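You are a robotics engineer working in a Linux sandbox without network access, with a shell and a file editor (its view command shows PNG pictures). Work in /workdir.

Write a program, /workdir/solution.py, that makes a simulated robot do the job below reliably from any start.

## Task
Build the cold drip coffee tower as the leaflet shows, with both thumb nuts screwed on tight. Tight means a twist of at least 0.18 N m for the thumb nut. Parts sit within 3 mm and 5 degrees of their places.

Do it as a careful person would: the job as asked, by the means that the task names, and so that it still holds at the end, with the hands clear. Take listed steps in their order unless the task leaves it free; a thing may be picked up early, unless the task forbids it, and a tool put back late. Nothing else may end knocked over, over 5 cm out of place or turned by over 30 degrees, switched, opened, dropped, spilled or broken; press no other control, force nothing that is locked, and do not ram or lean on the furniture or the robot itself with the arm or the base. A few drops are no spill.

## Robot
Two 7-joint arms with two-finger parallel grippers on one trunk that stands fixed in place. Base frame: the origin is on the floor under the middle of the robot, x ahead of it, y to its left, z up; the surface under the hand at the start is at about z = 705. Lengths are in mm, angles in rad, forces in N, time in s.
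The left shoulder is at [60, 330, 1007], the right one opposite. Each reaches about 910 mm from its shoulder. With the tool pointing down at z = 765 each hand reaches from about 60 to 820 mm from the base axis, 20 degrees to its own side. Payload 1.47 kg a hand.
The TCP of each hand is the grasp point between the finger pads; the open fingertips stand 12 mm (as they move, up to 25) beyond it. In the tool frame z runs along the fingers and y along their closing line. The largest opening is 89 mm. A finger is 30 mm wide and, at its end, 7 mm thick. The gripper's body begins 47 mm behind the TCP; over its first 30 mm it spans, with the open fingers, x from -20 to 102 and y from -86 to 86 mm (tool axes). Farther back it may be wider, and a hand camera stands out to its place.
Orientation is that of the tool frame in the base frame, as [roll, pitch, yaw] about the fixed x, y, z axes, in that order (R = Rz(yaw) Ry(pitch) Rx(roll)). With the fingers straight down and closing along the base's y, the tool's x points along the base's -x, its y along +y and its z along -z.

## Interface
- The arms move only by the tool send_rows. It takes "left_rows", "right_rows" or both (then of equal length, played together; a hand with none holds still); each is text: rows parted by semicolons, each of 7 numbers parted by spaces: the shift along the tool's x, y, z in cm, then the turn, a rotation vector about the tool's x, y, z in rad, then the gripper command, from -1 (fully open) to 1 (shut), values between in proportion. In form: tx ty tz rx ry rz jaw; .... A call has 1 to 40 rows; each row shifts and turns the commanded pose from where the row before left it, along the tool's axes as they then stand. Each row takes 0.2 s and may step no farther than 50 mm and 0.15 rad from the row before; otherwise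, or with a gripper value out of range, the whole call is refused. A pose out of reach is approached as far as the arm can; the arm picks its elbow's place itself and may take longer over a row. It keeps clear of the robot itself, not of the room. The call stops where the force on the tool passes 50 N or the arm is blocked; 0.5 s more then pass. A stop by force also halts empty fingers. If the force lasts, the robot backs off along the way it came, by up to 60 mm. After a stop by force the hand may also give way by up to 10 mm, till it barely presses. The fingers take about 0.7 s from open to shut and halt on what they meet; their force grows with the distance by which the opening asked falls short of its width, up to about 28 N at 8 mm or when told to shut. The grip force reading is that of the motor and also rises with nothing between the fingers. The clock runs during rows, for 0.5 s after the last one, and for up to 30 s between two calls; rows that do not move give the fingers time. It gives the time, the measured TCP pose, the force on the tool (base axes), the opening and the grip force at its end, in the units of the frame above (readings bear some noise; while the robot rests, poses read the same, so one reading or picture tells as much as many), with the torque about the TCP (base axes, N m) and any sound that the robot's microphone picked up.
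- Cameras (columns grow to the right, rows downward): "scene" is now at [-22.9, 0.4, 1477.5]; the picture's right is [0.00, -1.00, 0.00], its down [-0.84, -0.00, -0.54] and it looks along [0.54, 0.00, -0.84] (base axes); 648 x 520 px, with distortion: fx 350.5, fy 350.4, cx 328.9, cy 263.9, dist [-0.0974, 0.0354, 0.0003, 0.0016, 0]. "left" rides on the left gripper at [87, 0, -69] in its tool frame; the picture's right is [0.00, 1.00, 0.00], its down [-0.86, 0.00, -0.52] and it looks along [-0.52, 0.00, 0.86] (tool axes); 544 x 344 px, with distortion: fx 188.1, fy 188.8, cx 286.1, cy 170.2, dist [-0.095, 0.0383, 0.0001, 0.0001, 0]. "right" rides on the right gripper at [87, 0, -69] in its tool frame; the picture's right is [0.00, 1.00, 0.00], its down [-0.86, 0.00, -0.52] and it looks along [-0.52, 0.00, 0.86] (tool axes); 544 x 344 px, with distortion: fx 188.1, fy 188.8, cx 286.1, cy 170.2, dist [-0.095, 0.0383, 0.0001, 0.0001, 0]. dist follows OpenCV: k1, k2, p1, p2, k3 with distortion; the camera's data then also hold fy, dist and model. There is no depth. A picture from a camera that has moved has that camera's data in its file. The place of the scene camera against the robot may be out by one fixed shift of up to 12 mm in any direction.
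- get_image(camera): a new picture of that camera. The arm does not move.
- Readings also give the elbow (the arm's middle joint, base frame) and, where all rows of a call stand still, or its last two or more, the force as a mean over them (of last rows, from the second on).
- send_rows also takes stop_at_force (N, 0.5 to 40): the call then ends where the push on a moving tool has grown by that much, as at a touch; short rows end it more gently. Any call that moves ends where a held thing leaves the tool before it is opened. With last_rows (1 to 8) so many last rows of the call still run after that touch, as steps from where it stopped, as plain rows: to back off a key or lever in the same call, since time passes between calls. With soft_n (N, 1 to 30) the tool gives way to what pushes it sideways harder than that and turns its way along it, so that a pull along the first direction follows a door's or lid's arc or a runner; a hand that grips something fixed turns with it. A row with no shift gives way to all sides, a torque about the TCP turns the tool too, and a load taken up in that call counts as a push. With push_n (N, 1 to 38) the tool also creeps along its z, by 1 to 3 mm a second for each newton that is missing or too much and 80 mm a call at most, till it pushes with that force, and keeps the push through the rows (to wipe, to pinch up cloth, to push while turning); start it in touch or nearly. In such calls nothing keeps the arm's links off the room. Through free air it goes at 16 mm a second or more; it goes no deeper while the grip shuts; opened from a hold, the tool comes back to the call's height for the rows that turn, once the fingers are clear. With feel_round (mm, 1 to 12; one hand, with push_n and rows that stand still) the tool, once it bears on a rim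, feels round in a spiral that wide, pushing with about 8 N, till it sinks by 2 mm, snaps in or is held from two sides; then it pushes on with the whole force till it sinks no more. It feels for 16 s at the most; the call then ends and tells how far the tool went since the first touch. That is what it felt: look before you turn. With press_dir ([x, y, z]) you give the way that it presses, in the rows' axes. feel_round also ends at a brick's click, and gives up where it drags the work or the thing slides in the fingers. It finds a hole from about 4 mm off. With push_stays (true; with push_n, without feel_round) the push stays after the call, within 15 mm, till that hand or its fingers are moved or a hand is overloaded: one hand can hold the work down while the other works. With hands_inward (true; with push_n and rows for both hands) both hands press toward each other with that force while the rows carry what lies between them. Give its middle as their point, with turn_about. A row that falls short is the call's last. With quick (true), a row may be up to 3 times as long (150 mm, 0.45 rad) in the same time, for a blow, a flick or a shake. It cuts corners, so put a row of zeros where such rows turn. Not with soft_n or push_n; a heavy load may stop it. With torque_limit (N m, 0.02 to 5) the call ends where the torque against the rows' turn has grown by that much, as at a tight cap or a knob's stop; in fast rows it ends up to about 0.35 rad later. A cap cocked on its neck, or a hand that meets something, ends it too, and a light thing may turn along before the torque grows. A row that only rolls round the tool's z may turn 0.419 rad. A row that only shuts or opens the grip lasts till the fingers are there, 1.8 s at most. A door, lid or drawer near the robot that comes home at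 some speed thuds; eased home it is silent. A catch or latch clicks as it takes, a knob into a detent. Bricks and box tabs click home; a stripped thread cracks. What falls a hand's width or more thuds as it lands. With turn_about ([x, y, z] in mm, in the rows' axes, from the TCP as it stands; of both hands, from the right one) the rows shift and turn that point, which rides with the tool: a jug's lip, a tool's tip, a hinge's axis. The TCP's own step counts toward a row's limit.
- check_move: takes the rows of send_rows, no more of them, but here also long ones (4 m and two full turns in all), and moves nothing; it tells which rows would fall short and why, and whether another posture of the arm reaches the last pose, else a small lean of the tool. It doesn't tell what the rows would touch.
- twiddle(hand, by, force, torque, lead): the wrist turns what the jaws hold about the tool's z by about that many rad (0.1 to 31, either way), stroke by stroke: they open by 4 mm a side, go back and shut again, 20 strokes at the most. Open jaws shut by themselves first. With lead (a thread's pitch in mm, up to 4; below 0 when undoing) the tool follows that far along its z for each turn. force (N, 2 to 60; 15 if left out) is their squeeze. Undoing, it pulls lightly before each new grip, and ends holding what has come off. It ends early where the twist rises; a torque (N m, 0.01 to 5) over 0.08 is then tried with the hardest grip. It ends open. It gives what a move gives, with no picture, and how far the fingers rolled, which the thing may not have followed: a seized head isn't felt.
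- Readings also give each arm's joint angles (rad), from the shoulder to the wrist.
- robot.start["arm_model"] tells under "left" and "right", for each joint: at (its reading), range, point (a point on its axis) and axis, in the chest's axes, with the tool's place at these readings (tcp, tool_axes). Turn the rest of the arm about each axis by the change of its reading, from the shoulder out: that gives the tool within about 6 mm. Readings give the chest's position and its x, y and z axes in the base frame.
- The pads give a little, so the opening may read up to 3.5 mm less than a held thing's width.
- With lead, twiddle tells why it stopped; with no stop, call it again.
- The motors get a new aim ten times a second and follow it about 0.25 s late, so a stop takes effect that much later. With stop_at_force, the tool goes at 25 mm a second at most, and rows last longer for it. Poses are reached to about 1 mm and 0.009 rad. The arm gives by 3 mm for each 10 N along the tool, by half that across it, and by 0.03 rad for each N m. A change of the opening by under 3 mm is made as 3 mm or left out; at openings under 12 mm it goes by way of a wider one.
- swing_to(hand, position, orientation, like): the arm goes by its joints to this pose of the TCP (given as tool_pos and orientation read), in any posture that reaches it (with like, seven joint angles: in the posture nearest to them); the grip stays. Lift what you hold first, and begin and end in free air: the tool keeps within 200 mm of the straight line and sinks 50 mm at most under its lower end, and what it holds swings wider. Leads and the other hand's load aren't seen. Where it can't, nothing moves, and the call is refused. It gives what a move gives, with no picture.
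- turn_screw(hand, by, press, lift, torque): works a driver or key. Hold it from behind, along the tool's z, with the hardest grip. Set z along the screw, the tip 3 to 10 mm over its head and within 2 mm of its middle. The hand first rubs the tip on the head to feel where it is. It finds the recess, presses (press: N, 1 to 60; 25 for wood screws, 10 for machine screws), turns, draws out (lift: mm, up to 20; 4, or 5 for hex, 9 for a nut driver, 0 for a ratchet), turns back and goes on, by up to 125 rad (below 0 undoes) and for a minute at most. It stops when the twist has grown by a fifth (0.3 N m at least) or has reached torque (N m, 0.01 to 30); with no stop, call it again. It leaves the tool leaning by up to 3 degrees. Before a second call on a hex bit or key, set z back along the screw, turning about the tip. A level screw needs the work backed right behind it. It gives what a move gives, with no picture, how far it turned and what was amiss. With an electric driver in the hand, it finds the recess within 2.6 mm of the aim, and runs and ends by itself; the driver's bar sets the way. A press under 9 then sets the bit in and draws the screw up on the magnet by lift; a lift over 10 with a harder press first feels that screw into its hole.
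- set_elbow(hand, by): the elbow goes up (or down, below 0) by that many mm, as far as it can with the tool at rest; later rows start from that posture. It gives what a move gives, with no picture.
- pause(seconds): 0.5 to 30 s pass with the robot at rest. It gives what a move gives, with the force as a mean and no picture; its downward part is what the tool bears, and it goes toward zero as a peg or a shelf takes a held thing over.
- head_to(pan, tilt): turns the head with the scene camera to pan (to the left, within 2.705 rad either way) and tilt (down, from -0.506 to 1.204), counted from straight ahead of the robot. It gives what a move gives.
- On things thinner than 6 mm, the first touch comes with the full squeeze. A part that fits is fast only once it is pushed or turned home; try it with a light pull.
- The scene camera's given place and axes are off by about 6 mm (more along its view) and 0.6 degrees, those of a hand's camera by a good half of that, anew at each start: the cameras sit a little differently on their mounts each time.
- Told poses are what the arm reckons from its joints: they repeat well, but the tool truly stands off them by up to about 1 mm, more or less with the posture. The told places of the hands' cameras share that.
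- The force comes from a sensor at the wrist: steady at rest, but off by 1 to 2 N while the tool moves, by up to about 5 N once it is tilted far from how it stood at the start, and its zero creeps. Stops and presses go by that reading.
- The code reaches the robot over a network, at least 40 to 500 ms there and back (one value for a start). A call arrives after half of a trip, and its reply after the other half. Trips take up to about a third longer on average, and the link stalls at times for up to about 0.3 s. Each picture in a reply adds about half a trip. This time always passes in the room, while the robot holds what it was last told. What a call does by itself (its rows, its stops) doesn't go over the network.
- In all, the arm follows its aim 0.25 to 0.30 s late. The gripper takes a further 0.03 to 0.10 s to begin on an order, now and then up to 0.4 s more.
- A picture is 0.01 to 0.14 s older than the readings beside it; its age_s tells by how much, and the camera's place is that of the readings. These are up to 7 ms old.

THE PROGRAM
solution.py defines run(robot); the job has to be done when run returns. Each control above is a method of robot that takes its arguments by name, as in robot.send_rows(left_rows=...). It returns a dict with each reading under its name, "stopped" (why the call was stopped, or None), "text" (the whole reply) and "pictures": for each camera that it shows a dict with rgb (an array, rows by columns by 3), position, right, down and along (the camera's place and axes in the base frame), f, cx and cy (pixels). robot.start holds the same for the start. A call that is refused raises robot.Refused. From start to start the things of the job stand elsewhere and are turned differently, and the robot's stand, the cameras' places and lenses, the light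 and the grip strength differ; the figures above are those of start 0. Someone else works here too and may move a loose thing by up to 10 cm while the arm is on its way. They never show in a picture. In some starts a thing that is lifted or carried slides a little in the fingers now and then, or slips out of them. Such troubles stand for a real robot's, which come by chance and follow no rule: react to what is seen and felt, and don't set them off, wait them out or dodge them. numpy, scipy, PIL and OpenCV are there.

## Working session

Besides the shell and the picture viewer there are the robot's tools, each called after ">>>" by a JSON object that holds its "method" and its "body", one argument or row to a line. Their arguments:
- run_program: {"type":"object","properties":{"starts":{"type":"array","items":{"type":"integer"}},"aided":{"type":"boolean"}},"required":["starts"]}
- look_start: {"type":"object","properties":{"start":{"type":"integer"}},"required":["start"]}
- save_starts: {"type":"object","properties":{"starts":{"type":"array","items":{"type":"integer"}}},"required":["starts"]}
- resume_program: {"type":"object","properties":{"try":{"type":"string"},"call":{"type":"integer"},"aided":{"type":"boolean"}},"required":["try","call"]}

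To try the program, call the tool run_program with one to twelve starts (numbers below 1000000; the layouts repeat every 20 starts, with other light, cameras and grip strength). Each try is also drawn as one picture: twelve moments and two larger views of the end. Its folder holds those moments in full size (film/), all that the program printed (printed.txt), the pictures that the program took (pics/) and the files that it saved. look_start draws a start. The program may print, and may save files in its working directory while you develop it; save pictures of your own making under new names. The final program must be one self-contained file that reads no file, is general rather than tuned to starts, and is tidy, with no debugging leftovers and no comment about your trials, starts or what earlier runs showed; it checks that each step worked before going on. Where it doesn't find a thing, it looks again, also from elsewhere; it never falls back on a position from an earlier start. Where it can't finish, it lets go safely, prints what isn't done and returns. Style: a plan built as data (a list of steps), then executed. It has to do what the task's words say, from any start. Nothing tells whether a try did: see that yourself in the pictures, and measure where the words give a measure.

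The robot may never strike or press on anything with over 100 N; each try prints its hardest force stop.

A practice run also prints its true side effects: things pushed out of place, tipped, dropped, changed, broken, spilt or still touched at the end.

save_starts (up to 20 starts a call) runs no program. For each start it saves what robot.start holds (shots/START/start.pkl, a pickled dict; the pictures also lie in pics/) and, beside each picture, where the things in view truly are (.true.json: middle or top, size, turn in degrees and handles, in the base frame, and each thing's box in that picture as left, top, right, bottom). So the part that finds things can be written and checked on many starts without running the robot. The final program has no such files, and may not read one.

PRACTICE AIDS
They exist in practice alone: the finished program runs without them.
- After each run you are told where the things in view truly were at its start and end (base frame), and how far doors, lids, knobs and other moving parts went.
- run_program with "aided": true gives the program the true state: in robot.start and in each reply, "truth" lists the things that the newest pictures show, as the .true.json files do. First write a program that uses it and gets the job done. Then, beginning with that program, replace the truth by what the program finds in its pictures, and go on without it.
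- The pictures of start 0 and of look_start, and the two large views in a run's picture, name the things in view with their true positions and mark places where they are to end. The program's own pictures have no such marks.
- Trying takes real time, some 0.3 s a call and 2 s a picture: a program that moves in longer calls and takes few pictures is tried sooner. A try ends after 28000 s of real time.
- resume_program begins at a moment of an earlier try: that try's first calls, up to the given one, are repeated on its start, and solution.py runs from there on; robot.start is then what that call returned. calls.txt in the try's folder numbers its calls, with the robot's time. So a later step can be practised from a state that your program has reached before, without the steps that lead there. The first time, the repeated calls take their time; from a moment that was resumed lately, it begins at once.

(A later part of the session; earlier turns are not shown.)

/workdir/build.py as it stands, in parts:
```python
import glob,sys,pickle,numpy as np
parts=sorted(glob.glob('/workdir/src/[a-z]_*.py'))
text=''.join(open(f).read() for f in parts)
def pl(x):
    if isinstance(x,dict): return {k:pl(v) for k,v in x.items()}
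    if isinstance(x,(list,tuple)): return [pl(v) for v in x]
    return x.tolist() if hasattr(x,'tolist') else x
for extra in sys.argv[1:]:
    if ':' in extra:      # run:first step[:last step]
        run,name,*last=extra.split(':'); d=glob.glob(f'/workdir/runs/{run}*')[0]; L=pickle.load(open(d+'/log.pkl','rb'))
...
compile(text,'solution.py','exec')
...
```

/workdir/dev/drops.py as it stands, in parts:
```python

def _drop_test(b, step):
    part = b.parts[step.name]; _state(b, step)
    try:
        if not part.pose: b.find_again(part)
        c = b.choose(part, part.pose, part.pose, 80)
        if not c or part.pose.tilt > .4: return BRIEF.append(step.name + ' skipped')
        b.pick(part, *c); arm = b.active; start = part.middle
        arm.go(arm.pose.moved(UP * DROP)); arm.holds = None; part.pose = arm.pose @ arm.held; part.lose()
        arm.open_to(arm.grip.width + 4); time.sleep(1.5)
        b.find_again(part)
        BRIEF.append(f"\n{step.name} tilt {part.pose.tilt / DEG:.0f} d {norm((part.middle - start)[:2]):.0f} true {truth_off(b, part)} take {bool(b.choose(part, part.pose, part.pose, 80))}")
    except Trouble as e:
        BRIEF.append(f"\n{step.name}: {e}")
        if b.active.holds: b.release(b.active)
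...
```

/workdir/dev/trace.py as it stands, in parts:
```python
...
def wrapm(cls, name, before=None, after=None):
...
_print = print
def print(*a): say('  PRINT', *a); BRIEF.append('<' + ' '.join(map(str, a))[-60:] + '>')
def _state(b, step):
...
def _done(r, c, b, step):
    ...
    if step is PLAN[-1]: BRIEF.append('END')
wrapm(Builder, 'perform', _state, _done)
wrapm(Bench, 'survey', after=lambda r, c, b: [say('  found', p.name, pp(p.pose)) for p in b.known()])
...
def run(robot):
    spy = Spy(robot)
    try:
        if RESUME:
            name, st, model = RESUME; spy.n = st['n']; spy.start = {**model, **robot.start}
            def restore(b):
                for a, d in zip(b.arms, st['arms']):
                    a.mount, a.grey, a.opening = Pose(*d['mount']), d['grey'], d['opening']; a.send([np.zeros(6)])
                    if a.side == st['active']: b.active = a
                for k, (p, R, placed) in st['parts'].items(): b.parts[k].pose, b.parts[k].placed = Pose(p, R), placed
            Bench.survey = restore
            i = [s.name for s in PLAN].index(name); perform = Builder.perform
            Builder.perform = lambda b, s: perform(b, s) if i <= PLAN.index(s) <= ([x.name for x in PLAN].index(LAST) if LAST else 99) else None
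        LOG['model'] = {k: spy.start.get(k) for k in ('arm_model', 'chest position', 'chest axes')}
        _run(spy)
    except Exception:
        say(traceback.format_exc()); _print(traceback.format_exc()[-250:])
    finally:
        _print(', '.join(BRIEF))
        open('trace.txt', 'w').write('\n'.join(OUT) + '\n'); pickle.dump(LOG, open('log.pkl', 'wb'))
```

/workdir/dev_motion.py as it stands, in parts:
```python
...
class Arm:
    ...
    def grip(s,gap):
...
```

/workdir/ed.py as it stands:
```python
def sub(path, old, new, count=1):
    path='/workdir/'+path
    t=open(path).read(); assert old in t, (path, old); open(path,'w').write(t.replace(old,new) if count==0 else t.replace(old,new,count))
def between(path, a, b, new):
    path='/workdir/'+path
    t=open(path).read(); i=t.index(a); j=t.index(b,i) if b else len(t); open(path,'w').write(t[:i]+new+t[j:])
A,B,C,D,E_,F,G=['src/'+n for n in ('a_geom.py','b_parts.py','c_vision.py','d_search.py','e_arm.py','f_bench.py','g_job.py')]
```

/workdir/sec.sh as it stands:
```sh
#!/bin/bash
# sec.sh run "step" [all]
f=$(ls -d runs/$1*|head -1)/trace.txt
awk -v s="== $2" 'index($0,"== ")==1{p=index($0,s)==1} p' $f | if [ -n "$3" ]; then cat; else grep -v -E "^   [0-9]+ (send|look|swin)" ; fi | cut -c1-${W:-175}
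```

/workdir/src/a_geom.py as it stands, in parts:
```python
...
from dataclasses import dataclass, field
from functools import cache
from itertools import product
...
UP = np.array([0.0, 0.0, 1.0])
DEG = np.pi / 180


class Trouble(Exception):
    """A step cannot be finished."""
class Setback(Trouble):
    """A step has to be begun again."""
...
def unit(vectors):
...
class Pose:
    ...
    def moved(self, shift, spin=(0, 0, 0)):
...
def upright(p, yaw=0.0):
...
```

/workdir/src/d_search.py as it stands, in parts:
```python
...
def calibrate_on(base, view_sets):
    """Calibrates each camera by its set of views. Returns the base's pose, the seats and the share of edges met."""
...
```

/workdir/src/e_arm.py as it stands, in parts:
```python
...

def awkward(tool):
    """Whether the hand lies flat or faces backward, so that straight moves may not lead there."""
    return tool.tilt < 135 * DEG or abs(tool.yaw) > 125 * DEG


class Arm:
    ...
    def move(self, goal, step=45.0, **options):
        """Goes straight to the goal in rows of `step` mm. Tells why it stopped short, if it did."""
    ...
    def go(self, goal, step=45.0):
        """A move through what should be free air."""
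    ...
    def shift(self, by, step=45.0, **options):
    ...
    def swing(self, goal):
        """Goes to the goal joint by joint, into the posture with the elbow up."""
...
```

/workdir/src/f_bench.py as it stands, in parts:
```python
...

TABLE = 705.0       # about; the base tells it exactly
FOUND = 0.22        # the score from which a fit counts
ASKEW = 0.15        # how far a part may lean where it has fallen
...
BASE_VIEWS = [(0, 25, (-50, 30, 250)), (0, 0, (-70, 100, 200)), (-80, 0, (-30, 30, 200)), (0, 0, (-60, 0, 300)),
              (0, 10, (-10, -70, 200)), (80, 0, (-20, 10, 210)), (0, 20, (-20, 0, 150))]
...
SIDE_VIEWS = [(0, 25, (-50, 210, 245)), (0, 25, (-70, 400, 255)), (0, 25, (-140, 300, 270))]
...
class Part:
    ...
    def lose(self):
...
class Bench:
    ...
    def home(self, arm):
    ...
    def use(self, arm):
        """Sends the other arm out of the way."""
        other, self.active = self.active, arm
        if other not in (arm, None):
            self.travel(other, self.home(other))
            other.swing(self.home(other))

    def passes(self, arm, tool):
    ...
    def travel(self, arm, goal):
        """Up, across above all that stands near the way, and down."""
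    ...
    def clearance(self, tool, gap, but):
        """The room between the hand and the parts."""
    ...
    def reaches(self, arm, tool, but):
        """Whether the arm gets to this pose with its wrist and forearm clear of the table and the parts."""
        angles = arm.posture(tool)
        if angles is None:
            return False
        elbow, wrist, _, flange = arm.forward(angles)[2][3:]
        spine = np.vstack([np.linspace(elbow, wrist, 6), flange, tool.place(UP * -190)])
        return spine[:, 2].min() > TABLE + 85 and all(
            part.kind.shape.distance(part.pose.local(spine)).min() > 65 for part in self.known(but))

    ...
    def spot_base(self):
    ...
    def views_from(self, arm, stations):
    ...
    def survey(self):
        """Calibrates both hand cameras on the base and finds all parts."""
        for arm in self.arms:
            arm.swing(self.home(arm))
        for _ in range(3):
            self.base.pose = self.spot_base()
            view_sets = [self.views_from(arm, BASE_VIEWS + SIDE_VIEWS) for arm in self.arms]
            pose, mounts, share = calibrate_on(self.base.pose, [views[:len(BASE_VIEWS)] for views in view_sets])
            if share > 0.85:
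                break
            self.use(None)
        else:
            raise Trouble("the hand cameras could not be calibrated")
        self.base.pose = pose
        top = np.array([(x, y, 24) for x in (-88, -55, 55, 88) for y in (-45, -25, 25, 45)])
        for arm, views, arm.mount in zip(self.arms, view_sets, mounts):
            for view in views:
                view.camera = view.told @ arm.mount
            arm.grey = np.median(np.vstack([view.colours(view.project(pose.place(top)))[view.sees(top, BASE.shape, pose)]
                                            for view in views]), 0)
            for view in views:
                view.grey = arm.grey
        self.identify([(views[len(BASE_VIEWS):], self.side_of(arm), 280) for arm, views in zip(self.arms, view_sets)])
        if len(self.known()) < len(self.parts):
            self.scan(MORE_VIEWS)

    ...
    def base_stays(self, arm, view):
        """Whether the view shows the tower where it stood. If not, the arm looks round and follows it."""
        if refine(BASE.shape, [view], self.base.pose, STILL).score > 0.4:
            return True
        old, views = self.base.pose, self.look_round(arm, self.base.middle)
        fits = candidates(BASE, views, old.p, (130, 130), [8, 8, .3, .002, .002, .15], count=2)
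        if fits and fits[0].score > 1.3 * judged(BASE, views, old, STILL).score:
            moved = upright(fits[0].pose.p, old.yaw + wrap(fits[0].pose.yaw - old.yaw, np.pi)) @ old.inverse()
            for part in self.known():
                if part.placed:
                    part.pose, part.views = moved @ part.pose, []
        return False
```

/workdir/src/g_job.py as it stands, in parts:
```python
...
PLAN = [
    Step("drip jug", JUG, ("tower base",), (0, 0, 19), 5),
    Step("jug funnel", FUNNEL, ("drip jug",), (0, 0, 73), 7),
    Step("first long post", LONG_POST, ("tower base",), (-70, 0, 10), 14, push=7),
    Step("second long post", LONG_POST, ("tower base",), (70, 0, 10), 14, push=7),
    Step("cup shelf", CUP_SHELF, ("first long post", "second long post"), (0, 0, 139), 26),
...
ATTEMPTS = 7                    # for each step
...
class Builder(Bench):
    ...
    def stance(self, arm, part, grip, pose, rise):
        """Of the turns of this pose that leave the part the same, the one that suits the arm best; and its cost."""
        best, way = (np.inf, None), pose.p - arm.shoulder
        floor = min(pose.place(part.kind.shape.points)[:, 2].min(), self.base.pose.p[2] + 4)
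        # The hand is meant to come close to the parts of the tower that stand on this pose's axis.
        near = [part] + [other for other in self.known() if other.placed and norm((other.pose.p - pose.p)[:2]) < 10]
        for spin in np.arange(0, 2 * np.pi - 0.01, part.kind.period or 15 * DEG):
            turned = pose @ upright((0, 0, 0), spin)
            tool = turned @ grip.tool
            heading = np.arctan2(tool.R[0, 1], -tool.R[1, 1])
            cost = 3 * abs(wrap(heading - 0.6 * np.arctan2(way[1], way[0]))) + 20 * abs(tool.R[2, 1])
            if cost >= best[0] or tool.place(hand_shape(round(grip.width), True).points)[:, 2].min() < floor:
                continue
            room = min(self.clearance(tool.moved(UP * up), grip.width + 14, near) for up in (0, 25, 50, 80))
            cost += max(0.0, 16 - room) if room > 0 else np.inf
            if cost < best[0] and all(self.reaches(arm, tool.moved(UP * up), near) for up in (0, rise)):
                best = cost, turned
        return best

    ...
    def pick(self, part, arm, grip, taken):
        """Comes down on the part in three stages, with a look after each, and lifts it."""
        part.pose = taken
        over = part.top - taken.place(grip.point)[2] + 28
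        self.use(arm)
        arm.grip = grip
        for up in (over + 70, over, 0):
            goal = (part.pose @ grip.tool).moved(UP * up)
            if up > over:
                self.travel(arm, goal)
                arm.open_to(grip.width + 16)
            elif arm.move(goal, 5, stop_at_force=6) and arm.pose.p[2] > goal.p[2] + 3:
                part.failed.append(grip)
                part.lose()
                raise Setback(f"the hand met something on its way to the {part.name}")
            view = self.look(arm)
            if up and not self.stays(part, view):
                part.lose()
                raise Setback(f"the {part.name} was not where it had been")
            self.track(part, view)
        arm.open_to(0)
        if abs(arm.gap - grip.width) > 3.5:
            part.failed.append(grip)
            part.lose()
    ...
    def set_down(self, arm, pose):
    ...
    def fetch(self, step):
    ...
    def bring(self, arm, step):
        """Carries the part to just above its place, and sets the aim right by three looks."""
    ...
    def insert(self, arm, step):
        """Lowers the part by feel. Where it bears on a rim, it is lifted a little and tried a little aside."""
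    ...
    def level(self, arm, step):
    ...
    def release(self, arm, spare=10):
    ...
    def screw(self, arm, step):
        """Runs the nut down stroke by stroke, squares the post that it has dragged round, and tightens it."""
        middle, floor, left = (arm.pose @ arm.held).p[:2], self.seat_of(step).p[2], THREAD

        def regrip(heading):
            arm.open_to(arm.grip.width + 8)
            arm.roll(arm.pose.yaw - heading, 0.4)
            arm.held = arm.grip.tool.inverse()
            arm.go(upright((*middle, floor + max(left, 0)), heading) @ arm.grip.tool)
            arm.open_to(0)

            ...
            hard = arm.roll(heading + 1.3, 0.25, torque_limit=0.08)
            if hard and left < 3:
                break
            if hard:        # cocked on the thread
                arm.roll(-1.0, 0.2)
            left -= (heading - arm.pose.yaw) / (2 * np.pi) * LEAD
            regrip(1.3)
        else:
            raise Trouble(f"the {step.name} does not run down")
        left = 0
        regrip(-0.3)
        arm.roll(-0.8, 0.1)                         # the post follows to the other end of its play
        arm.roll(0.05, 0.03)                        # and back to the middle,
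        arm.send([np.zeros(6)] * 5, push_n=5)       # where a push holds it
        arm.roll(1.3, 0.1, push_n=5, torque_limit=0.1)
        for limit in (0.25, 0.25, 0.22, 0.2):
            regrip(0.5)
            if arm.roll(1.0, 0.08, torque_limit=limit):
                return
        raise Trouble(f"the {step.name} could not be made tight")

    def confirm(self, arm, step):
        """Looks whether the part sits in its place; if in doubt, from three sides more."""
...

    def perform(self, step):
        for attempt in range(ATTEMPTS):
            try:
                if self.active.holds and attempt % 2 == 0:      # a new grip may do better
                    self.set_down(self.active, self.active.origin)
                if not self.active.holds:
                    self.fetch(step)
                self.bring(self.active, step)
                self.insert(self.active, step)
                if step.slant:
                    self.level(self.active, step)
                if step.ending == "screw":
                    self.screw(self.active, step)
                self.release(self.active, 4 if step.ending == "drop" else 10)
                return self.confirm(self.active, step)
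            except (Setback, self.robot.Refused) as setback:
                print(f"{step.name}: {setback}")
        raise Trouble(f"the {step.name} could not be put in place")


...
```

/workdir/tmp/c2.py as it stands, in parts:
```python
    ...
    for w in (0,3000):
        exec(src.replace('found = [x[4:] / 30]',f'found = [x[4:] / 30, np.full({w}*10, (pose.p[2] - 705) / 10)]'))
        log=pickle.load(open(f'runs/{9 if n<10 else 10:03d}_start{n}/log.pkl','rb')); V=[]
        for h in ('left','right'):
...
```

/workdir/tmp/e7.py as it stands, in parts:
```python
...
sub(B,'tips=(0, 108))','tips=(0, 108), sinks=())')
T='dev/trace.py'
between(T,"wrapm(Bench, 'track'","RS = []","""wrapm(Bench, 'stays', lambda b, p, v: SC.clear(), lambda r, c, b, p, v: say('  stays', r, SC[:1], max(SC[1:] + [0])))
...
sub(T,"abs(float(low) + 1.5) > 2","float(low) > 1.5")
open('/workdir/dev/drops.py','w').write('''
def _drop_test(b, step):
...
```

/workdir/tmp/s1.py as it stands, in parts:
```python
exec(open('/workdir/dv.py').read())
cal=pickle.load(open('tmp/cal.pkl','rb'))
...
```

```bash
cd /workdir && cat > tmp/e40.py <<'EOF'
import sys; sys.path.insert(0,'/workdir')
from ed import *
sub(A,'''DEG = np.pi / 180
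''','''DEG = np.pi / 180
TABLE = 705.0
''')
sub(F,'''TABLE = 705.0       # about; the base tells it exactly
''','')
sub(D,'''        found = [x[4:] / 30]
''','''        found = [x[4:] / 30, [150 * (pose.p[2] - TABLE)]]      # the pictures hardly tell the height from the seats
''')
sub(F,'''        other, self.active = self.active, arm
        if other not in (arm, None):
            self.travel(other, self.home(other))
            other.swing(self.home(other))
''','''        if self.active not in (arm, None):
            self.travel(self.active, self.home(self.active))
            self.active.swing(self.home(self.active))
        self.active = arm
''')
between(F,'''        for arm in self.arms:
            arm.swing(self.home(arm))
''','''        self.base.pose = pose
''','''        self.use(None)
        for arm in self.arms:
            arm.swing(self.home(arm))
        self.base.pose = self.spot_base()
        view_sets = [self.views_from(arm, BASE_VIEWS + SIDE_VIEWS) for arm in self.arms]
        pose, mounts, share = calibrate_on(self.base.pose, [views[:len(BASE_VIEWS)] for views in view_sets])
        if share < 0.85:
            raise Setback("the pictures of the base do not agree")
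''')
sub(G,'''            room = min(self.clearance(tool.moved(UP * up), grip.width + 14, near) for up in (0, 25, 50, 80))
''','''            room = min(self.clearance(backed_off(tool, up), grip.width + 14, near) for up in (0, 25, 50, 80))
''')
sub(E_,'''def awkward(tool):''','''def backed_off(tool, by):
    """The pose from which the open fingers come down past what they are to grip."""
    return tool.moved(by * unit(UP - tool.R[2, 1] * tool.R[:, 1]))


def awkward(tool):''')
sub(G,'''            goal = (part.pose @ grip.tool).moved(UP * up)
''','''            goal = backed_off(part.pose @ grip.tool, up)
''')
sub(G,'''            elif arm.move(goal, 5, stop_at_force=6) and arm.pose.p[2] > goal.p[2] + 3:
                part.failed.append(grip)
                part.lose()
                raise Setback(f"the hand met something on its way to the {part.name}")
''','''            elif arm.move(goal, 5, stop_at_force=6):
                if arm.pose.p[2] > goal.p[2] + 4:
                    part.failed.append(grip)
                    part.lose()
                    raise Setback(f"the hand met something on its way to the {part.name}")
                arm.shift(UP * 2)
''')
sub(G,'''            arm.go(upright((*middle, floor + max(left, 0)), heading) @ arm.grip.tool)
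''','''            arm.move(upright((*middle, floor + max(left, 0)), heading) @ arm.grip.tool)
''')
sub(G,'''        """Runs the nut down stroke by stroke, squares the post that it has dragged round, and tightens it."""''',
'''        """Runs the nut down stroke by stroke, squares the post that it has dragged round, and tightens it.
        Tells whether it got tight."""''')
sub(G,'''            raise Trouble(f"the {step.name} does not run down")
''','''            return False
''')
sub(G,'''                return
        raise Trouble(f"the {step.name} could not be made tight")
''','''                return True
        return False
''')
between(G,'    def perform(self, step):',None,'''    def perform(self, step, attempt):
        if self.active.holds and attempt % 2 == 0:      # a new grip may do better
            self.set_down(self.active, self.active.origin)
        if not self.active.holds:
            self.fetch(step)
        arm = self.active
        self.bring(arm, step)
        self.insert(arm, step)
        if step.slant:
            self.level(arm, step)
        loose = step.ending == "screw" and not self.screw(arm, step)
        self.release(arm, 4 if step.ending == "drop" else 10)
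        if loose:
            raise Trouble(f"the {step.name} could not be made tight")
        self.confirm(arm, step)

    def withdraw(self):
        """Puts back what is still held and takes the hand out of the way."""
        if self.active and self.active.holds:
            self.set_down(self.active, self.active.origin)
        self.use(None)

    def persist(self, title, action):
        """Runs action(attempt) until it meets no setback."""
        for attempt in range(ATTEMPTS):
            try:
                return action(attempt)
            except (Setback, self.robot.Refused) as setback:
                print(f"{title}: {setback}")
        raise Trouble(f"{title}: no success in {ATTEMPTS} attempts")


def run(robot):
    builder = Builder(robot)
    try:
        builder.persist("survey", lambda attempt: builder.survey())
        for step in PLAN:
            builder.persist(step.name, partial(builder.perform, step))
        print("The tower is built.")
    except Trouble as trouble:
        print(f"Stopped: {trouble}. Not in place:", ", ".join(p.name for p in builder.parts.values() if not p.placed))
    try:
        builder.persist("withdrawing", lambda attempt: builder.withdraw())
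    except Trouble as trouble:
        print(f"Stopped: {trouble}. The hands may not be clear.")
''')
sub(A,'from functools import cache','from functools import cache, partial')
# trace
sub('dev/trace.py',"wrapm(Builder, 'perform', _state, _done)","""CUR = []
def _before(b, step, attempt):
    if attempt == 0: CUR[:] = [_state(b, step)]
wrapm(Builder, 'perform', _before, lambda r, c, b, step, attempt: _done(r, CUR[0], b, step))""")
sub('dev/trace.py',"Builder.perform = lambda b, s: perform(b, s) if","Builder.perform = lambda b, s, k: perform(b, s, k) if")
sub('dev/trace.py',"[-60:] + '>')","[:110] + '>')")
sub('dev/drops.py',"def _drop_test(b, step):","def _drop_test(b, step, attempt):")
EOF
python3 tmp/e40.py && python3 build.py trace && OMP_NUM_THREADS=1 python3 tmp/s1.py 9 17 | tail -5
```

```text
1488 lines
9 32s ['second long post 3', 'flask shelf 3', 'second thumb nut 78', 'valve needle 7', 'flask lid 3']
17 36s ['first thumb nut 80', 'valve needle 4']
```

>>> {"method": "run_program", "body": {
  "starts": [107,109,110,111,112,113],
  "aided": true
}}

```text
start 107: the program ran to its end; ended at 1076 s after 660 calls; force stops 0; side effects: none; picture: runs/027_start107/film.png
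truly, at the start (base frame, mm): tower base middle [470.0, 14.0, 717.0], turned -96.0 degrees; long post middle [537.0, -170.0, 792.0], turned -90.0 degrees; short post middle [538.0, -310.0, 762.0], turned -90.0 degrees; long post middle [538.0, -240.0, 792.0], turned -90.0 degrees; short post middle [538.0, -380.0, 762.0], turned -90.0 degrees; drip jug middle [556.0, 198.0, 749.0], turned -91.0 degrees; jug funnel middle [373.0, 210.0, 719.0], turned -91.0 degrees; cup shelf middle [351.0, -198.0, 723.0], turned 91.0 degrees; grounds cup middle [562.0, 300.0, 741.0], turned -91.0 degrees; sieve disc middle [466.0, 352.0, 734.0], turned -91.0 degrees; cup lid middle [375.0, 304.0, 719.0], turned -91.0 degrees; flask shelf middle [458.0, -235.0, 723.0], turned -90.0 degrees; water flask middle [561.0, 402.0, 761.0], turned -91.0 degrees; valve needle middle [467.0, 253.0, 775.0], turned -91.0 degrees; flask lid middle [377.0, 399.0, 719.0], turned -91.0 degrees; thumb nut middle [373.0, -376.0, 718.0], turned -90.0 degrees
truly, at the end (base frame, mm): tower base middle [470.0, 14.0, 717.0], turned -96.0 degrees; long post middle [478.0, 84.0, 797.0], turned -6.0 degrees; short post middle [478.0, 84.0, 919.0], turned -5.0 degrees; long post middle [462.0, -55.0, 797.0], turned -96.0 degrees; short post middle [462.0, -55.0, 919.0], turned 84.0 degrees; drip jug middle [471.0, 14.0, 763.0], turned -107.0 degrees; jug funnel middle [470.0, 14.0, 806.0], turned -101.0 degrees; cup shelf middle [470.0, 15.0, 860.0], turned 83.0 degrees; grounds cup middle [470.0, 16.0, 868.0], turned -179.0 degrees; cup lid middle [471.0, 16.0, 903.0], turned -110.0 degrees; flask shelf middle [470.0, 14.0, 957.0], turned 83.0 degrees; water flask middle [470.0, 13.0, 993.0], turned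 -113.0 degrees; valve needle middle [470.0, 13.0, 1011.0], turned -101.0 degrees; flask lid middle [471.0, 13.0, 1048.0], turned -113.0 degrees; thumb nut middle [462.0, -55.0, 972.0], turned -54.0 degrees; thumb nut middle [478.0, 84.0, 972.0], turned -66.0 degrees
flask shelf 3.8 x2, 0.25/17, 0.25/17, END, <The tower is built.>

start 109: the program ran to its end; ended at 1329 s after 703 calls; force stops 0; side effects: none; picture: runs/027_start109/film.png
truly, at the start (base frame, mm): tower base middle [575.0, -91.0, 717.0], turned -93.0 degrees; long post middle [657.0, -289.0, 792.0], turned -87.0 degrees; short post middle [664.0, -429.0, 762.0], turned -87.0 degrees; long post middle [661.0, -359.0, 792.0], turned -87.0 degrees; short post middle [667.0, -499.0, 762.0], turned -87.0 degrees; drip jug middle [661.0, 97.0, 749.0], turned -88.0 degrees; jug funnel middle [478.0, 99.0, 719.0], turned -88.0 degrees; cup shelf middle [389.0, -181.0, 711.0], turned 99.0 degrees; grounds cup middle [662.0, 200.0, 741.0], turned -88.0 degrees; sieve disc middle [564.0, 247.0, 734.0], turned -88.0 degrees; cup lid middle [475.0, 194.0, 719.0], turned -88.0 degrees; flask shelf middle [581.0, -358.0, 723.0], turned -87.0 degrees; water flask middle [655.0, 301.0, 761.0], turned -88.0 degrees; valve needle middle [569.0, 148.0, 775.0], turned -88.0 degrees; flask lid middle [473.0, 289.0, 719.0], turned -88.0 degrees; thumb nut middle [502.0, -502.0, 718.0], turned -87.0 degrees
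truly, at the end (base frame, mm): tower base middle [575.0, -91.0, 717.0], turned -93.0 degrees; long post middle [579.0, -21.0, 797.0], turned -5.0 degrees; short post middle [579.0, -21.0, 919.0], turned -8.0 degrees; long post middle [571.0, -161.0, 797.0], turned -5.0 degrees; short post middle [571.0, -161.0, 919.0], turned 82.0 degrees; drip jug middle [576.0, -90.0, 763.0], turned -90.0 degrees; jug funnel middle [575.0, -90.0, 806.0], turned -89.0 degrees; cup shelf middle [575.0, -91.0, 860.0], turned 86.0 degrees; grounds cup middle [576.0, -91.0, 868.0], turned -165.0 degrees; cup lid middle [576.0, -91.0, 903.0], turned -99.0 degrees; flask shelf middle [575.0, -92.0, 957.0], turned 87.0 degrees; water flask middle [576.0, -91.0, 993.0], turned -105.0 degrees; valve needle middle [576.0, -92.0, 1011.0], turned -100.0 degrees; flask lid middle [576.0, -91.0, 1048.0], turned -102.0 degrees; thumb nut middle [571.0, -161.0, 972.0], turned -76.0 degrees; thumb nut middle [579.0, -21.0, 972.0], turned -76.0 degrees
first long post -1.2 x7, <cup lid: the cup lid was not where it had been>, flask shelf 3.5, 0.25/18, 0.25/18, END, <The tower is built.>

start 110: the program ran to its end; ended at 1353 s after 692 calls; force stops 0; side effects: none; picture: runs/027_start110/film.png
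truly, at the start (base frame, mm): tower base middle [544.0, -47.0, 717.0], turned -78.0 degrees; long post middle [595.0, -229.0, 792.0], turned -77.0 degrees; short post middle [626.0, -365.0, 762.0], turned -77.0 degrees; long post middle [611.0, -297.0, 792.0], turned -77.0 degrees; short post middle [641.0, -434.0, 762.0], turned -77.0 degrees; drip jug middle [658.0, 138.0, 749.0], turned -89.0 degrees; jug funnel middle [475.0, 142.0, 719.0], turned -89.0 degrees; cup shelf middle [451.0, -328.0, 723.0], turned -77.0 degrees; grounds cup middle [661.0, 240.0, 741.0], turned -89.0 degrees; sieve disc middle [563.0, 288.0, 734.0], turned -89.0 degrees; cup lid middle [474.0, 237.0, 719.0], turned -89.0 degrees; flask shelf middle [531.0, -310.0, 723.0], turned -77.0 degrees; water flask middle [656.0, 341.0, 761.0], turned -89.0 degrees; valve needle middle [567.0, 189.0, 775.0], turned -89.0 degrees; flask lid middle [473.0, 332.0, 719.0], turned -89.0 degrees; thumb nut middle [479.0, -465.0, 718.0], turned -77.0 degrees
truly, at the end (base frame, mm): tower base middle [544.0, -47.0, 717.0], turned -78.0 degrees; long post middle [530.0, 22.0, 797.0], turned -80.0 degrees; short post middle [530.0, 22.0, 919.0], turned 10.0 degrees; long post middle [558.0, -115.0, 797.0], turned 12.0 degrees; short post middle [558.0, -115.0, 919.0], turned 101.0 degrees; drip jug middle [544.0, -47.0, 763.0], turned -92.0 degrees; jug funnel middle [543.0, -48.0, 806.0], turned -92.0 degrees; cup shelf middle [544.0, -47.0, 860.0], turned 101.0 degrees; grounds cup middle [543.0, -47.0, 868.0], turned -162.0 degrees; cup lid middle [542.0, -48.0, 903.0], turned -107.0 degrees; flask shelf middle [544.0, -46.0, 957.0], turned 101.0 degrees; water flask middle [544.0, -47.0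, 993.0], turned -105.0 degrees; valve needle middle [544.0, -47.0, 1011.0], turned -101.0 degrees; flask lid middle [545.0, -48.0, 1048.0], turned -102.0 degrees; thumb nut middle [558.0, -115.0, 972.0], turned -61.0 degrees; thumb nut middle [530.0, 22.0, 972.0], turned -46.0 degrees
second long post 1.4 x2, cup shelf 0.2 slid, grounds cup 0.1 slid, second short post 0.2 slid, flask shelf 3.7 x2 slid, <first thumb nut: the first thumb nut slipped out of the fingers>, 0.25/17, 0.25/17, END, <The tower is built.>

start 111: the program ran to its end; ended at 1798 s after 1070 calls; force stops 0; side effects: none; picture: runs/027_start111/film.png
truly, at the start (base frame, mm): tower base middle [572.0, -97.0, 717.0], turned -87.0 degrees; long post middle [629.0, -291.0, 792.0], turned -89.0 degrees; short post middle [631.0, -431.0, 762.0], turned -89.0 degrees; long post middle [630.0, -361.0, 792.0], turned -89.0 degrees; short post middle [633.0, -501.0, 762.0], turned -89.0 degrees; drip jug middle [610.0, 94.0, 749.0], turned -87.0 degrees; jug funnel middle [427.0, 92.0, 719.0], turned -87.0 degrees; cup shelf middle [436.0, -350.0, 723.0], turned 79.0 degrees; grounds cup middle [609.0, 196.0, 741.0], turned -87.0 degrees; sieve disc middle [510.0, 241.0, 734.0], turned -87.0 degrees; cup lid middle [422.0, 187.0, 719.0], turned -87.0 degrees; flask shelf middle [550.0, -357.0, 723.0], turned -89.0 degrees; water flask middle [600.0, 298.0, 761.0], turned -87.0 degrees; valve needle middle [517.0, 143.0, 775.0], turned -87.0 degrees; flask lid middle [418.0, 282.0, 719.0], turned -87.0 degrees; thumb nut middle [467.0, -498.0, 718.0], turned -89.0 degrees
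truly, at the end (base frame, mm): tower base middle [572.0, -97.0, 717.0], turned -87.0 degrees; long post middle [568.0, -27.0, 797.0], turned 4.0 degrees; short post middle [576.0, -167.0, 919.0], turned 90.0 degrees; long post middle [576.0, -167.0, 797.0], turned 2.0 degrees; short post middle [569.0, -27.0, 919.0], turned 5.0 degrees; drip jug middle [572.0, -96.0, 763.0], turned -101.0 degrees; jug funnel middle [572.0, -95.0, 806.0], turned -96.0 degrees; cup shelf middle [572.0, -97.0, 860.0], turned 93.0 degrees; grounds cup middle [573.0, -96.0, 868.0], turned -48.0 degrees; cup lid middle [574.0, -96.0, 903.0], turned -100.0 degrees; flask shelf middle [572.0, -97.0, 957.0], turned 93.0 degrees; water flask middle [572.0, -97.0, 993.0], turned -115.0 degrees; valve needle middle [573.0, -97.0, 1011.0], turned -99.0 degrees; flask lid middle [572.0, -97.0, 1048.0], turned -113.0 degrees; thumb nut middle [576.0, -167.0, 972.0], turned 13.0 degrees; thumb nut middle [569.0, -27.0, 972.0], turned -61.0 degrees
second long post -0.9 x2, second short post 1.5 slid slid, <flask shelf: the flask shelf does not go into its place>, flask shelf 5.4 x84 slid slid slid slid, 0.25/17, 0.25/17, second thumb nut 7.6 slid, <water flask: the water flask was not where it had been>, END, <The tower is built.>

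start 112: the program ran to its end; ended at 1352 s after 721 calls; force stops 0; side effects: none; picture: runs/027_start112/film.png
truly, at the start (base frame, mm): tower base middle [534.0, -146.0, 717.0], turned -81.0 degrees; long post middle [646.0, -333.0, 792.0], turned -86.0 degrees; short post middle [655.0, -473.0, 762.0], turned -86.0 degrees; long post middle [650.0, -403.0, 792.0], turned -86.0 degrees; short post middle [660.0, -543.0, 762.0], turned -86.0 degrees; drip jug middle [658.0, 33.0, 749.0], turned -95.0 degrees; jug funnel middle [477.0, 57.0, 719.0], turned -95.0 degrees; cup shelf middle [487.0, -409.0, 723.0], turned -86.0 degrees; grounds cup middle [672.0, 134.0, 741.0], turned -95.0 degrees; sieve disc middle [580.0, 193.0, 734.0], turned -95.0 degrees; cup lid middle [485.0, 151.0, 719.0], turned -95.0 degrees; flask shelf middle [570.0, -404.0, 723.0], turned -86.0 degrees; water flask middle [677.0, 236.0, 761.0], turned -95.0 degrees; valve needle middle [573.0, 94.0, 775.0], turned -95.0 degrees; flask lid middle [494.0, 246.0, 719.0], turned -95.0 degrees; thumb nut middle [495.0, -549.0, 718.0], turned -86.0 degrees
truly, at the end (base frame, mm): tower base middle [534.0, -146.0, 717.0], turned -81.0 degrees; long post middle [545.0, -215.0, 797.0], turned 9.0 degrees; short post middle [523.0, -77.0, 919.0], turned 7.0 degrees; long post middle [522.0, -77.0, 797.0], turned -81.0 degrees; short post middle [544.0, -215.0, 919.0], turned -81.0 degrees; drip jug middle [534.0, -146.0, 763.0], turned -103.0 degrees; jug funnel middle [533.0, -147.0, 806.0], turned -97.0 degrees; cup shelf middle [533.0, -146.0, 860.0], turned 99.0 degrees; grounds cup middle [534.0, -145.0, 868.0], turned -180.0 degrees; cup lid middle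 [534.0, -146.0, 903.0], turned -103.0 degrees; flask shelf middle [533.0, -146.0, 957.0], turned 99.0 degrees; water flask middle [534.0, -147.0, 993.0], turned -117.0 degrees; valve needle middle [534.0, -147.0, 1011.0], turned -115.0 degrees; flask lid middle [535.0, -147.0, 1048.0], turned -121.0 degrees; thumb nut middle [544.0, -215.0, 972.0], turned -161.0 degrees; thumb nut middle [523.0, -77.0, 972.0], turned 23.0 degrees
drip jug -1.0 slid, first long post -1.5 x2, second long post -0.4 x2, flask shelf 5.8 x9 slid, 0.25/18, 0.25/17, water flask -5.5 slid, END, <The tower is built.>

start 113: the program ran to its end; ended at 1373 s after 677 calls; force stops 0; side effects: none; picture: runs/027_start113/film.png
truly, at the start (base frame, mm): tower base middle [566.0, -95.0, 717.0], turned -87.0 degrees; long post middle [646.0, -275.0, 792.0], turned -93.0 degrees; short post middle [638.0, -415.0, 762.0], turned -93.0 degrees; long post middle [642.0, -345.0, 792.0], turned -93.0 degrees; short post middle [634.0, -485.0, 762.0], turned -93.0 degrees; drip jug middle [613.0, 105.0, 749.0], turned -87.0 degrees; jug funnel middle [430.0, 103.0, 719.0], turned -87.0 degrees; cup shelf middle [479.0, -330.0, 723.0], turned -93.0 degrees; grounds cup middle [612.0, 207.0, 741.0], turned -87.0 degrees; sieve disc middle [513.0, 252.0, 734.0], turned -87.0 degrees; cup lid middle [425.0, 198.0, 719.0], turned -87.0 degrees; flask shelf middle [562.0, -335.0, 723.0], turned -93.0 degrees; water flask middle [603.0, 308.0, 761.0], turned -87.0 degrees; valve needle middle [520.0, 153.0, 775.0], turned -87.0 degrees; flask lid middle [421.0, 293.0, 719.0], turned -87.0 degrees; thumb nut middle [469.0, -470.0, 718.0], turned -93.0 degrees
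truly, at the end (base frame, mm): tower base middle [566.0, -95.0, 717.0], turned -87.0 degrees; long post middle [562.0, -25.0, 797.0], turned 3.0 degrees; short post middle [571.0, -164.0, 919.0], turned -1.0 degrees; long post middle [570.0, -165.0, 797.0], turned -178.0 degrees; short post middle [562.0, -25.0, 919.0], turned 3.0 degrees; drip jug middle [567.0, -95.0, 763.0], turned -98.0 degrees; jug funnel middle [566.0, -95.0, 806.0], turned -95.0 degrees; cup shelf middle [567.0, -95.0, 860.0], turned -87.0 degrees; grounds cup middle [566.0, -95.0, 868.0], turned -158.0 degrees; cup lid middle [565.0, -94.0, 903.0], turned -102.0 degrees; flask shelf middle [566.0, -94.0, 957.0], turned 94.0 degrees; water flask middle [565.0, -94.0, 993.0], turned -113.0 degrees; valve needle middle [566.0, -94.0, 1011.0], turned -109.0 degrees; flask lid middle [566.0, -95.0, 1048.0], turned -124.0 degrees; thumb nut middle [571.0, -164.0, 972.0], turned -88.0 degrees; thumb nut middle [562.0, -25.0, 972.0], turned -66.0 degrees
flask shelf 4.0, 0.25/18, 0.22/19, END, <The tower is built.>
```

```bash
cd /workdir; ./sec.sh 027_start111 "flask shelf" | head -60; echo; ./sec.sh 027_start112 "flask shelf" | head -60
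```

```text
== flask shelf at call 329
  pick flask shelf right grip 0 [ 549.4 -356.   716.8] y-89.1 t[ 0.3 -0.2] tilt 0
  stays True [0.71] 0.72
  track flask shelf moved [-0.   0.1 -0. ] [ 549.4 -355.9  716.8] y-89.1 t[0.1 0.2] true [ 0.6 -1.1  0.2] 0
  stays True [0.6] 0.58
  track flask shelf moved [-0.1  0.   0.2] [ 549.3 -355.8  717. ] y-89.2 t[-0.   0.2] true [ 0.7 -1.2 -0. ] 0
  track flask shelf moved [-0.   0.2 -0.2] [ 549.3 -355.7  716.8] y-89.3 t[-0.1 -0. ] true [ 0.7 -1.3  0.2] 0
  held d [-0.   0.7 -4.3] [3.9 0.3 0.1] is [ 574.3  -95.5 1011.8] y93.3 t[-0.  -0.8] 0.45 0.72 SLID true [-0.3 -0.4  0.2] 1
  seat d [0. 0. 0.] [573.1 -96.3 950.8] y93.5 t[0. 0.] ['[ 577.3 -167.1  865.5] y94.4 t[0.1 0.2]', '[568.5 -26.1 866. ] y92.3 t[0.1 0.2]']
  held d [0. 0. 0.] [0. 0. 0.] is [572.5 -96.3 993.6] y93.7 t[-0.3  2.9] 0.7 0.7  true [-0.5 -0.   0.4] 3
  seat d [0. 0. 0.] [573.1 -96.2 950.8] y93.5 t[0. 0.] ['[ 577.2 -167.2  865.5] y94.4 t[0.1 0.3]', '[568.5 -26.1 866.2] y92.2 t[0.2 0.3]']
  held d [0. 0. 0.] [0. 0. 0.] is [573.7 -95.8 984.4] y93.8 t[0.3 3.3] 0.73 0.74  true [-0.7 -0.5  0.6] 3
  seat d [0.  0.  0.1] [573.1 -96.2 950.9] y93.5 t[0. 0.] ['[ 577.2 -167.2  865.5] y94.4 t[0.1 0.3]', '[568.6 -26.1 866.3] y92.4 t[0.2 0.3]']
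  lined up, off [-0.4 -0.4 -1. ]
  lowered to 15.7 for -5.0 STOP
  held d [0. 0. 0.] [0. 0. 0.] is [572.9 -96.3 969.6] y93.8 t[0.2 3.3] 0.75 0.75  true [-0.9 -1.1  0.4] 3
  lined up, off [ 0.1 -0.1 -0.2]
  lowered to 16.0 for -5.0 STOP
  held d [0. 0. 0.] [0. 0. 0.] is [571.7 -96.5 969.6] y93.8 t[0.3 3.3] 0.75 0.75  true [-0.7 -0.8  0.4] 3
  lined up, off [0.1 0.2 0.7]
  lowered to 15.9 for -5.0 STOP
  held d [0. 0. 0.] [0. 0. 0.] is [572.7 -96.2 969.7] y93.8 t[0.3 3.3] 0.76 0.76  true [-0.8 -1.1  0.3] 3
  lined up, off [-0.2 -0.  -0.1]
  lowered to 7.0 for -5.0 STOP
  held d [ 0.1 -0.3  4.3] [-4.  -0.2  0.1] is [572.9 -95.5 964.7] y93.8 t[-0.1  7.2] 0.48 0.79 SLID true [ 0.1 -0.2  0.3] 7
  lined up, off [ 0.6 -0.1  1. ]
  lowered to 10.3 for -5.0 STOP
  held d [0. 0. 0.] [0. 0. 0.] is [571.4 -95.1 964. ] y93.8 t[0.1 7. ] 0.76 0.77  true [-0.4 -0.6  1. ] 7
  lined up, off [ 0.2  0.1 -0.3]
  lowered to 9.8 for -5.0 STOP
  held d [0. 0. 0.] [0. 0. 0.] is [572.9 -95.9 963.6] y93.8 t[0.1 7. ] 0.77 0.78  true [ 0.1 -0.8  0.4] 7
  lined up, off [0.5 0.3 1.2]
  lowered to 10.8 for -5.0 STOP
  held d [0. 0. 0.] [0. 0. 0.] is [572.8 -94.9 964.3] y93.8 t[-0.1  7.5] 0.75 0.8  true [0.2 0.1 0.8] 8
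  lined up, off [-0.1  0.5 -0.7]
  lowered to 10.5 for -5.0 STOP
  held d [0.1 0.1 0.7] [-0.5  0.   0.1] is [573.7 -94.8 965.1] y93.8 t[-0.2  7.9] 0.73 0.81 SLID true [ 0.3 -0.  -0.1] 8
  lined up, off [-0.2 -0.4  0.1]
  lowered to 11.1 for -5.0 STOP
  held d [0. 0. 0.] [0. 0. 0.] is [571.8 -96.7 965.4] y93.8 t[-0.2  7.9] 0.78 0.79  true [-0.8 -0.1 -0.4] 8
  lined up, off [ 0.4 -0.  -0.1]
  lowered to 11.3 for -5.0 STOP
  held d [0. 0. 0.] [0. 0. 0.] is [572.5 -94.7 964.4] y93.8 t[-0.2  7.9] 0.78 0.78  true [-0.5 -0.1  0.6] 8
  lined up, off [-0.5  0.4  0.3]
  lowered to 10.9 for -5.0 STOP
  held d [0. 0. 0.] [0. 0. 0.] is [573.2 -95.5 964.9] y93.8 t[-0.2  7.9] 0.8 0.8  true [-0.1 -0.3  0.1] 8
  lined up, off [-0.2 -0.1  0.5]
  lowered to 11.1 for -5.0 STOP
  held d [0. 0. 0.] [0. 0. 0.] is [572.9 -95.  964.7] y93.8 t[-0.2  7.9] 0.81 0.81  true [ 0.1 -0.8  0.3] 8
  lined up, off [-0.2  0.4  0.3]
  lowered to 11.1 for -5.0 STOP
  held d [0. 0. 0.] [0. 0. 0.] is [570.9 -94.6 965.1] y93.8 t[-0.2  7.9] 0.78 0.79  true [-0.9 -0.2  0. ] 8
  lined up, off [ 0.4 -0.6 -0.5]
  lowered to 11.4 for -5.0 STOP
  held d [0. 0. 0.] [0. 0. 0.] is [573.1 -98.  966.2] y93.8 t[-0.2  7.9] 0.76 0.76  true [-0.1 -0.9 -0.1] 8
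  lined up, off [-0.3  0.1 -0.5]
  lowered to 10.9 for -5.0 STOP
  held d [0. 0. 0.] [0. 0. 0.] is [571.8 -93.3 964.9] y93.8 t[-0.2  7.9] 0.77 0.77  true [ 0.3 -0.5  0.1] 8
  lined up, off [ 0.4 -0.  -0.5]
  lowered to 11.7 for -5.0 STOP

== flask shelf at call 330
  pick flask shelf right grip 0 [ 569.6 -403.9  715.9] y-85.9 t[-2.4 -0.2] tilt 2
  stays True [0.61] 0.6
  track flask shelf moved [ 0.1 -0.  -0.4] [ 569.8 -403.9  715.6] y-85.9 t[-1.5 -0.4] true [ 0.4 -0.   1.4] 0
  stays True [0.67] 0.64
  track flask shelf moved [-0.1 -0.   0.3] [ 569.7 -403.9  715.9] y-86.0 t[-1.2 -0.3] true [ 0.5 -0.   1.1] 0
  track flask shelf moved [-0.   0.1  0. ] [ 569.6 -403.8  715.9] y-86.1 t[-0.8 -0.3] true [ 0.5 -0.1  1.1] 0
  held d [0. 0. 0.] [0. 0. 0.] is [ 534.3 -146.9 1016.5] y99.0 t[-0.6  3.1] 0.75 0.75  true [-0.2  1.6  0.5] 3
  seat d [-0.1  0.  -0. ] [ 533.7 -147.1  950.1] y99.2 t[0. 0.] ['[ 545.5 -216.   865.1] y-80.2 t[-0.4 -0. ]', '[522.4 -78.3 865.1] y100.4 t[0.1 0.1]']
  held d [0. 0. 0.] [0. 0. 0.] is [ 533.6 -147.8  992.4] y99.4 t[-0.6  3. ] 0.77 0.78  true [-0.5  2.5  0.7] 3
  seat d [-0.  -0.1 -0. ] [ 533.7 -147.2  950.1] y99.2 t[0. 0.] ['[ 545.7 -216.   865. ] y-80.3 t[-0.5 -0. ]', '[522.3 -78.5 865.1] y100.3 t[0.1 0.1]']
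  held d [0. 0. 0.] [0. 0. 0.] is [ 533.9 -146.5  984.2] y99.5 t[-0.1  2.9] 0.82 0.82  true [0.1 2.2 0.8] 3
  seat d [-0.1 -0.   0.1] [ 533.6 -147.2  950.2] y99.3 t[0. 0.] ['[ 545.7 -216.   865. ] y-80.3 t[-0.5 -0. ]', '[522.  -78.5 865.3] y99.3 t[0.2 0.1]']
  lined up, off [ 0.3 -0.5 -0.2]
  lowered to 5.0 for -5.0 STOP
  held d [0. 0. 1.] [-0.9 -0.1  0.2] is [ 534.3 -148.3  958.4] y99.7 t[-0.2  3.9] 0.64 0.77 SLID true [-0.3  1.9  0.7] 4
  lined up, off [-0.3  0.4 -0.1]
  lowered to 5.1 for -5.0 STOP
  held d [0. 0. 0.] [0. 0. 0.] is [ 533.5 -148.7  957.9] y99.7 t[-0.2  3.9] 0.78 0.79  true [-0.5  2.3  1.2] 4
  lined up, off [-0.  -0.1 -0.6]
  lowered to 6.0 for -5.0 STOP
  held d [0. 0. 0.] [0. 0. 0.] is [ 534.1 -149.7  958.7] y99.6 t[-0.5  3.7] 0.79 0.8  true [-0.1  2.3  1.3] 4
  lined up, off [ 0.4  0.3 -0.5]
  lowered to 5.9 for -5.0 STOP
  held d [0. 0. 0.] [0. 0. 0.] is [ 534.4 -148.   958.8] y99.6 t[-0.6  4.2] 0.78 0.79  true [-0.4  2.5  1.2] 5
  lined up, off [ 0.  -0.4 -0.6]
  lowered to 6.2 for -5.0 STOP
  held d [0. 0. 0.] [0. 0. 0.] is [ 535.5 -148.5  958.3] y99.6 t[-0.5  3.7] 0.77 0.78  true [-0.5  2.1  1.7] 4
  lined up, off [-0.3 -0.6 -0.9]
  lowered to 6.0 for -5.0 STOP
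  held d [0. 0. 0.] [0. 0. 0.] is [ 533.3 -150.8  959.6] y99.6 t[-0.2  3.9] 0.8 0.81  true [-0.3  2.4  1.4] 4
  lined up, off [-0.1 -0.3 -0.8]
  lowered to 5.1 for -5.0 STOP
  held d [0. 0. 0.] [0. 0. 0.] is [ 533.1 -148.   959.3] y99.6 t[-0.2  4. ] 0.77 0.79  true [-0.1  2.6  1.7] 4
  lined up, off [-0.1  0.6  1.4]
  lowered to 5.9 for -5.0 STOP
  held d [0. 0. 0.] [0. 0. 0.] is [ 535.2 -148.6  959.1] y99.6 t[-0.2  4. ] 0.78 0.79  true [-0.2  2.2  0.9] 4
  lined up, off [ 0.2 -0.2 -0.5]
  lowered to 5.8 for -5.0 STOP
  placed [ 534. -147.  956.] y99.5 t[-0.3  2. ] off [0.4 0.2 5.9] [0.31] true [0.  1.7 1. ] 5
```

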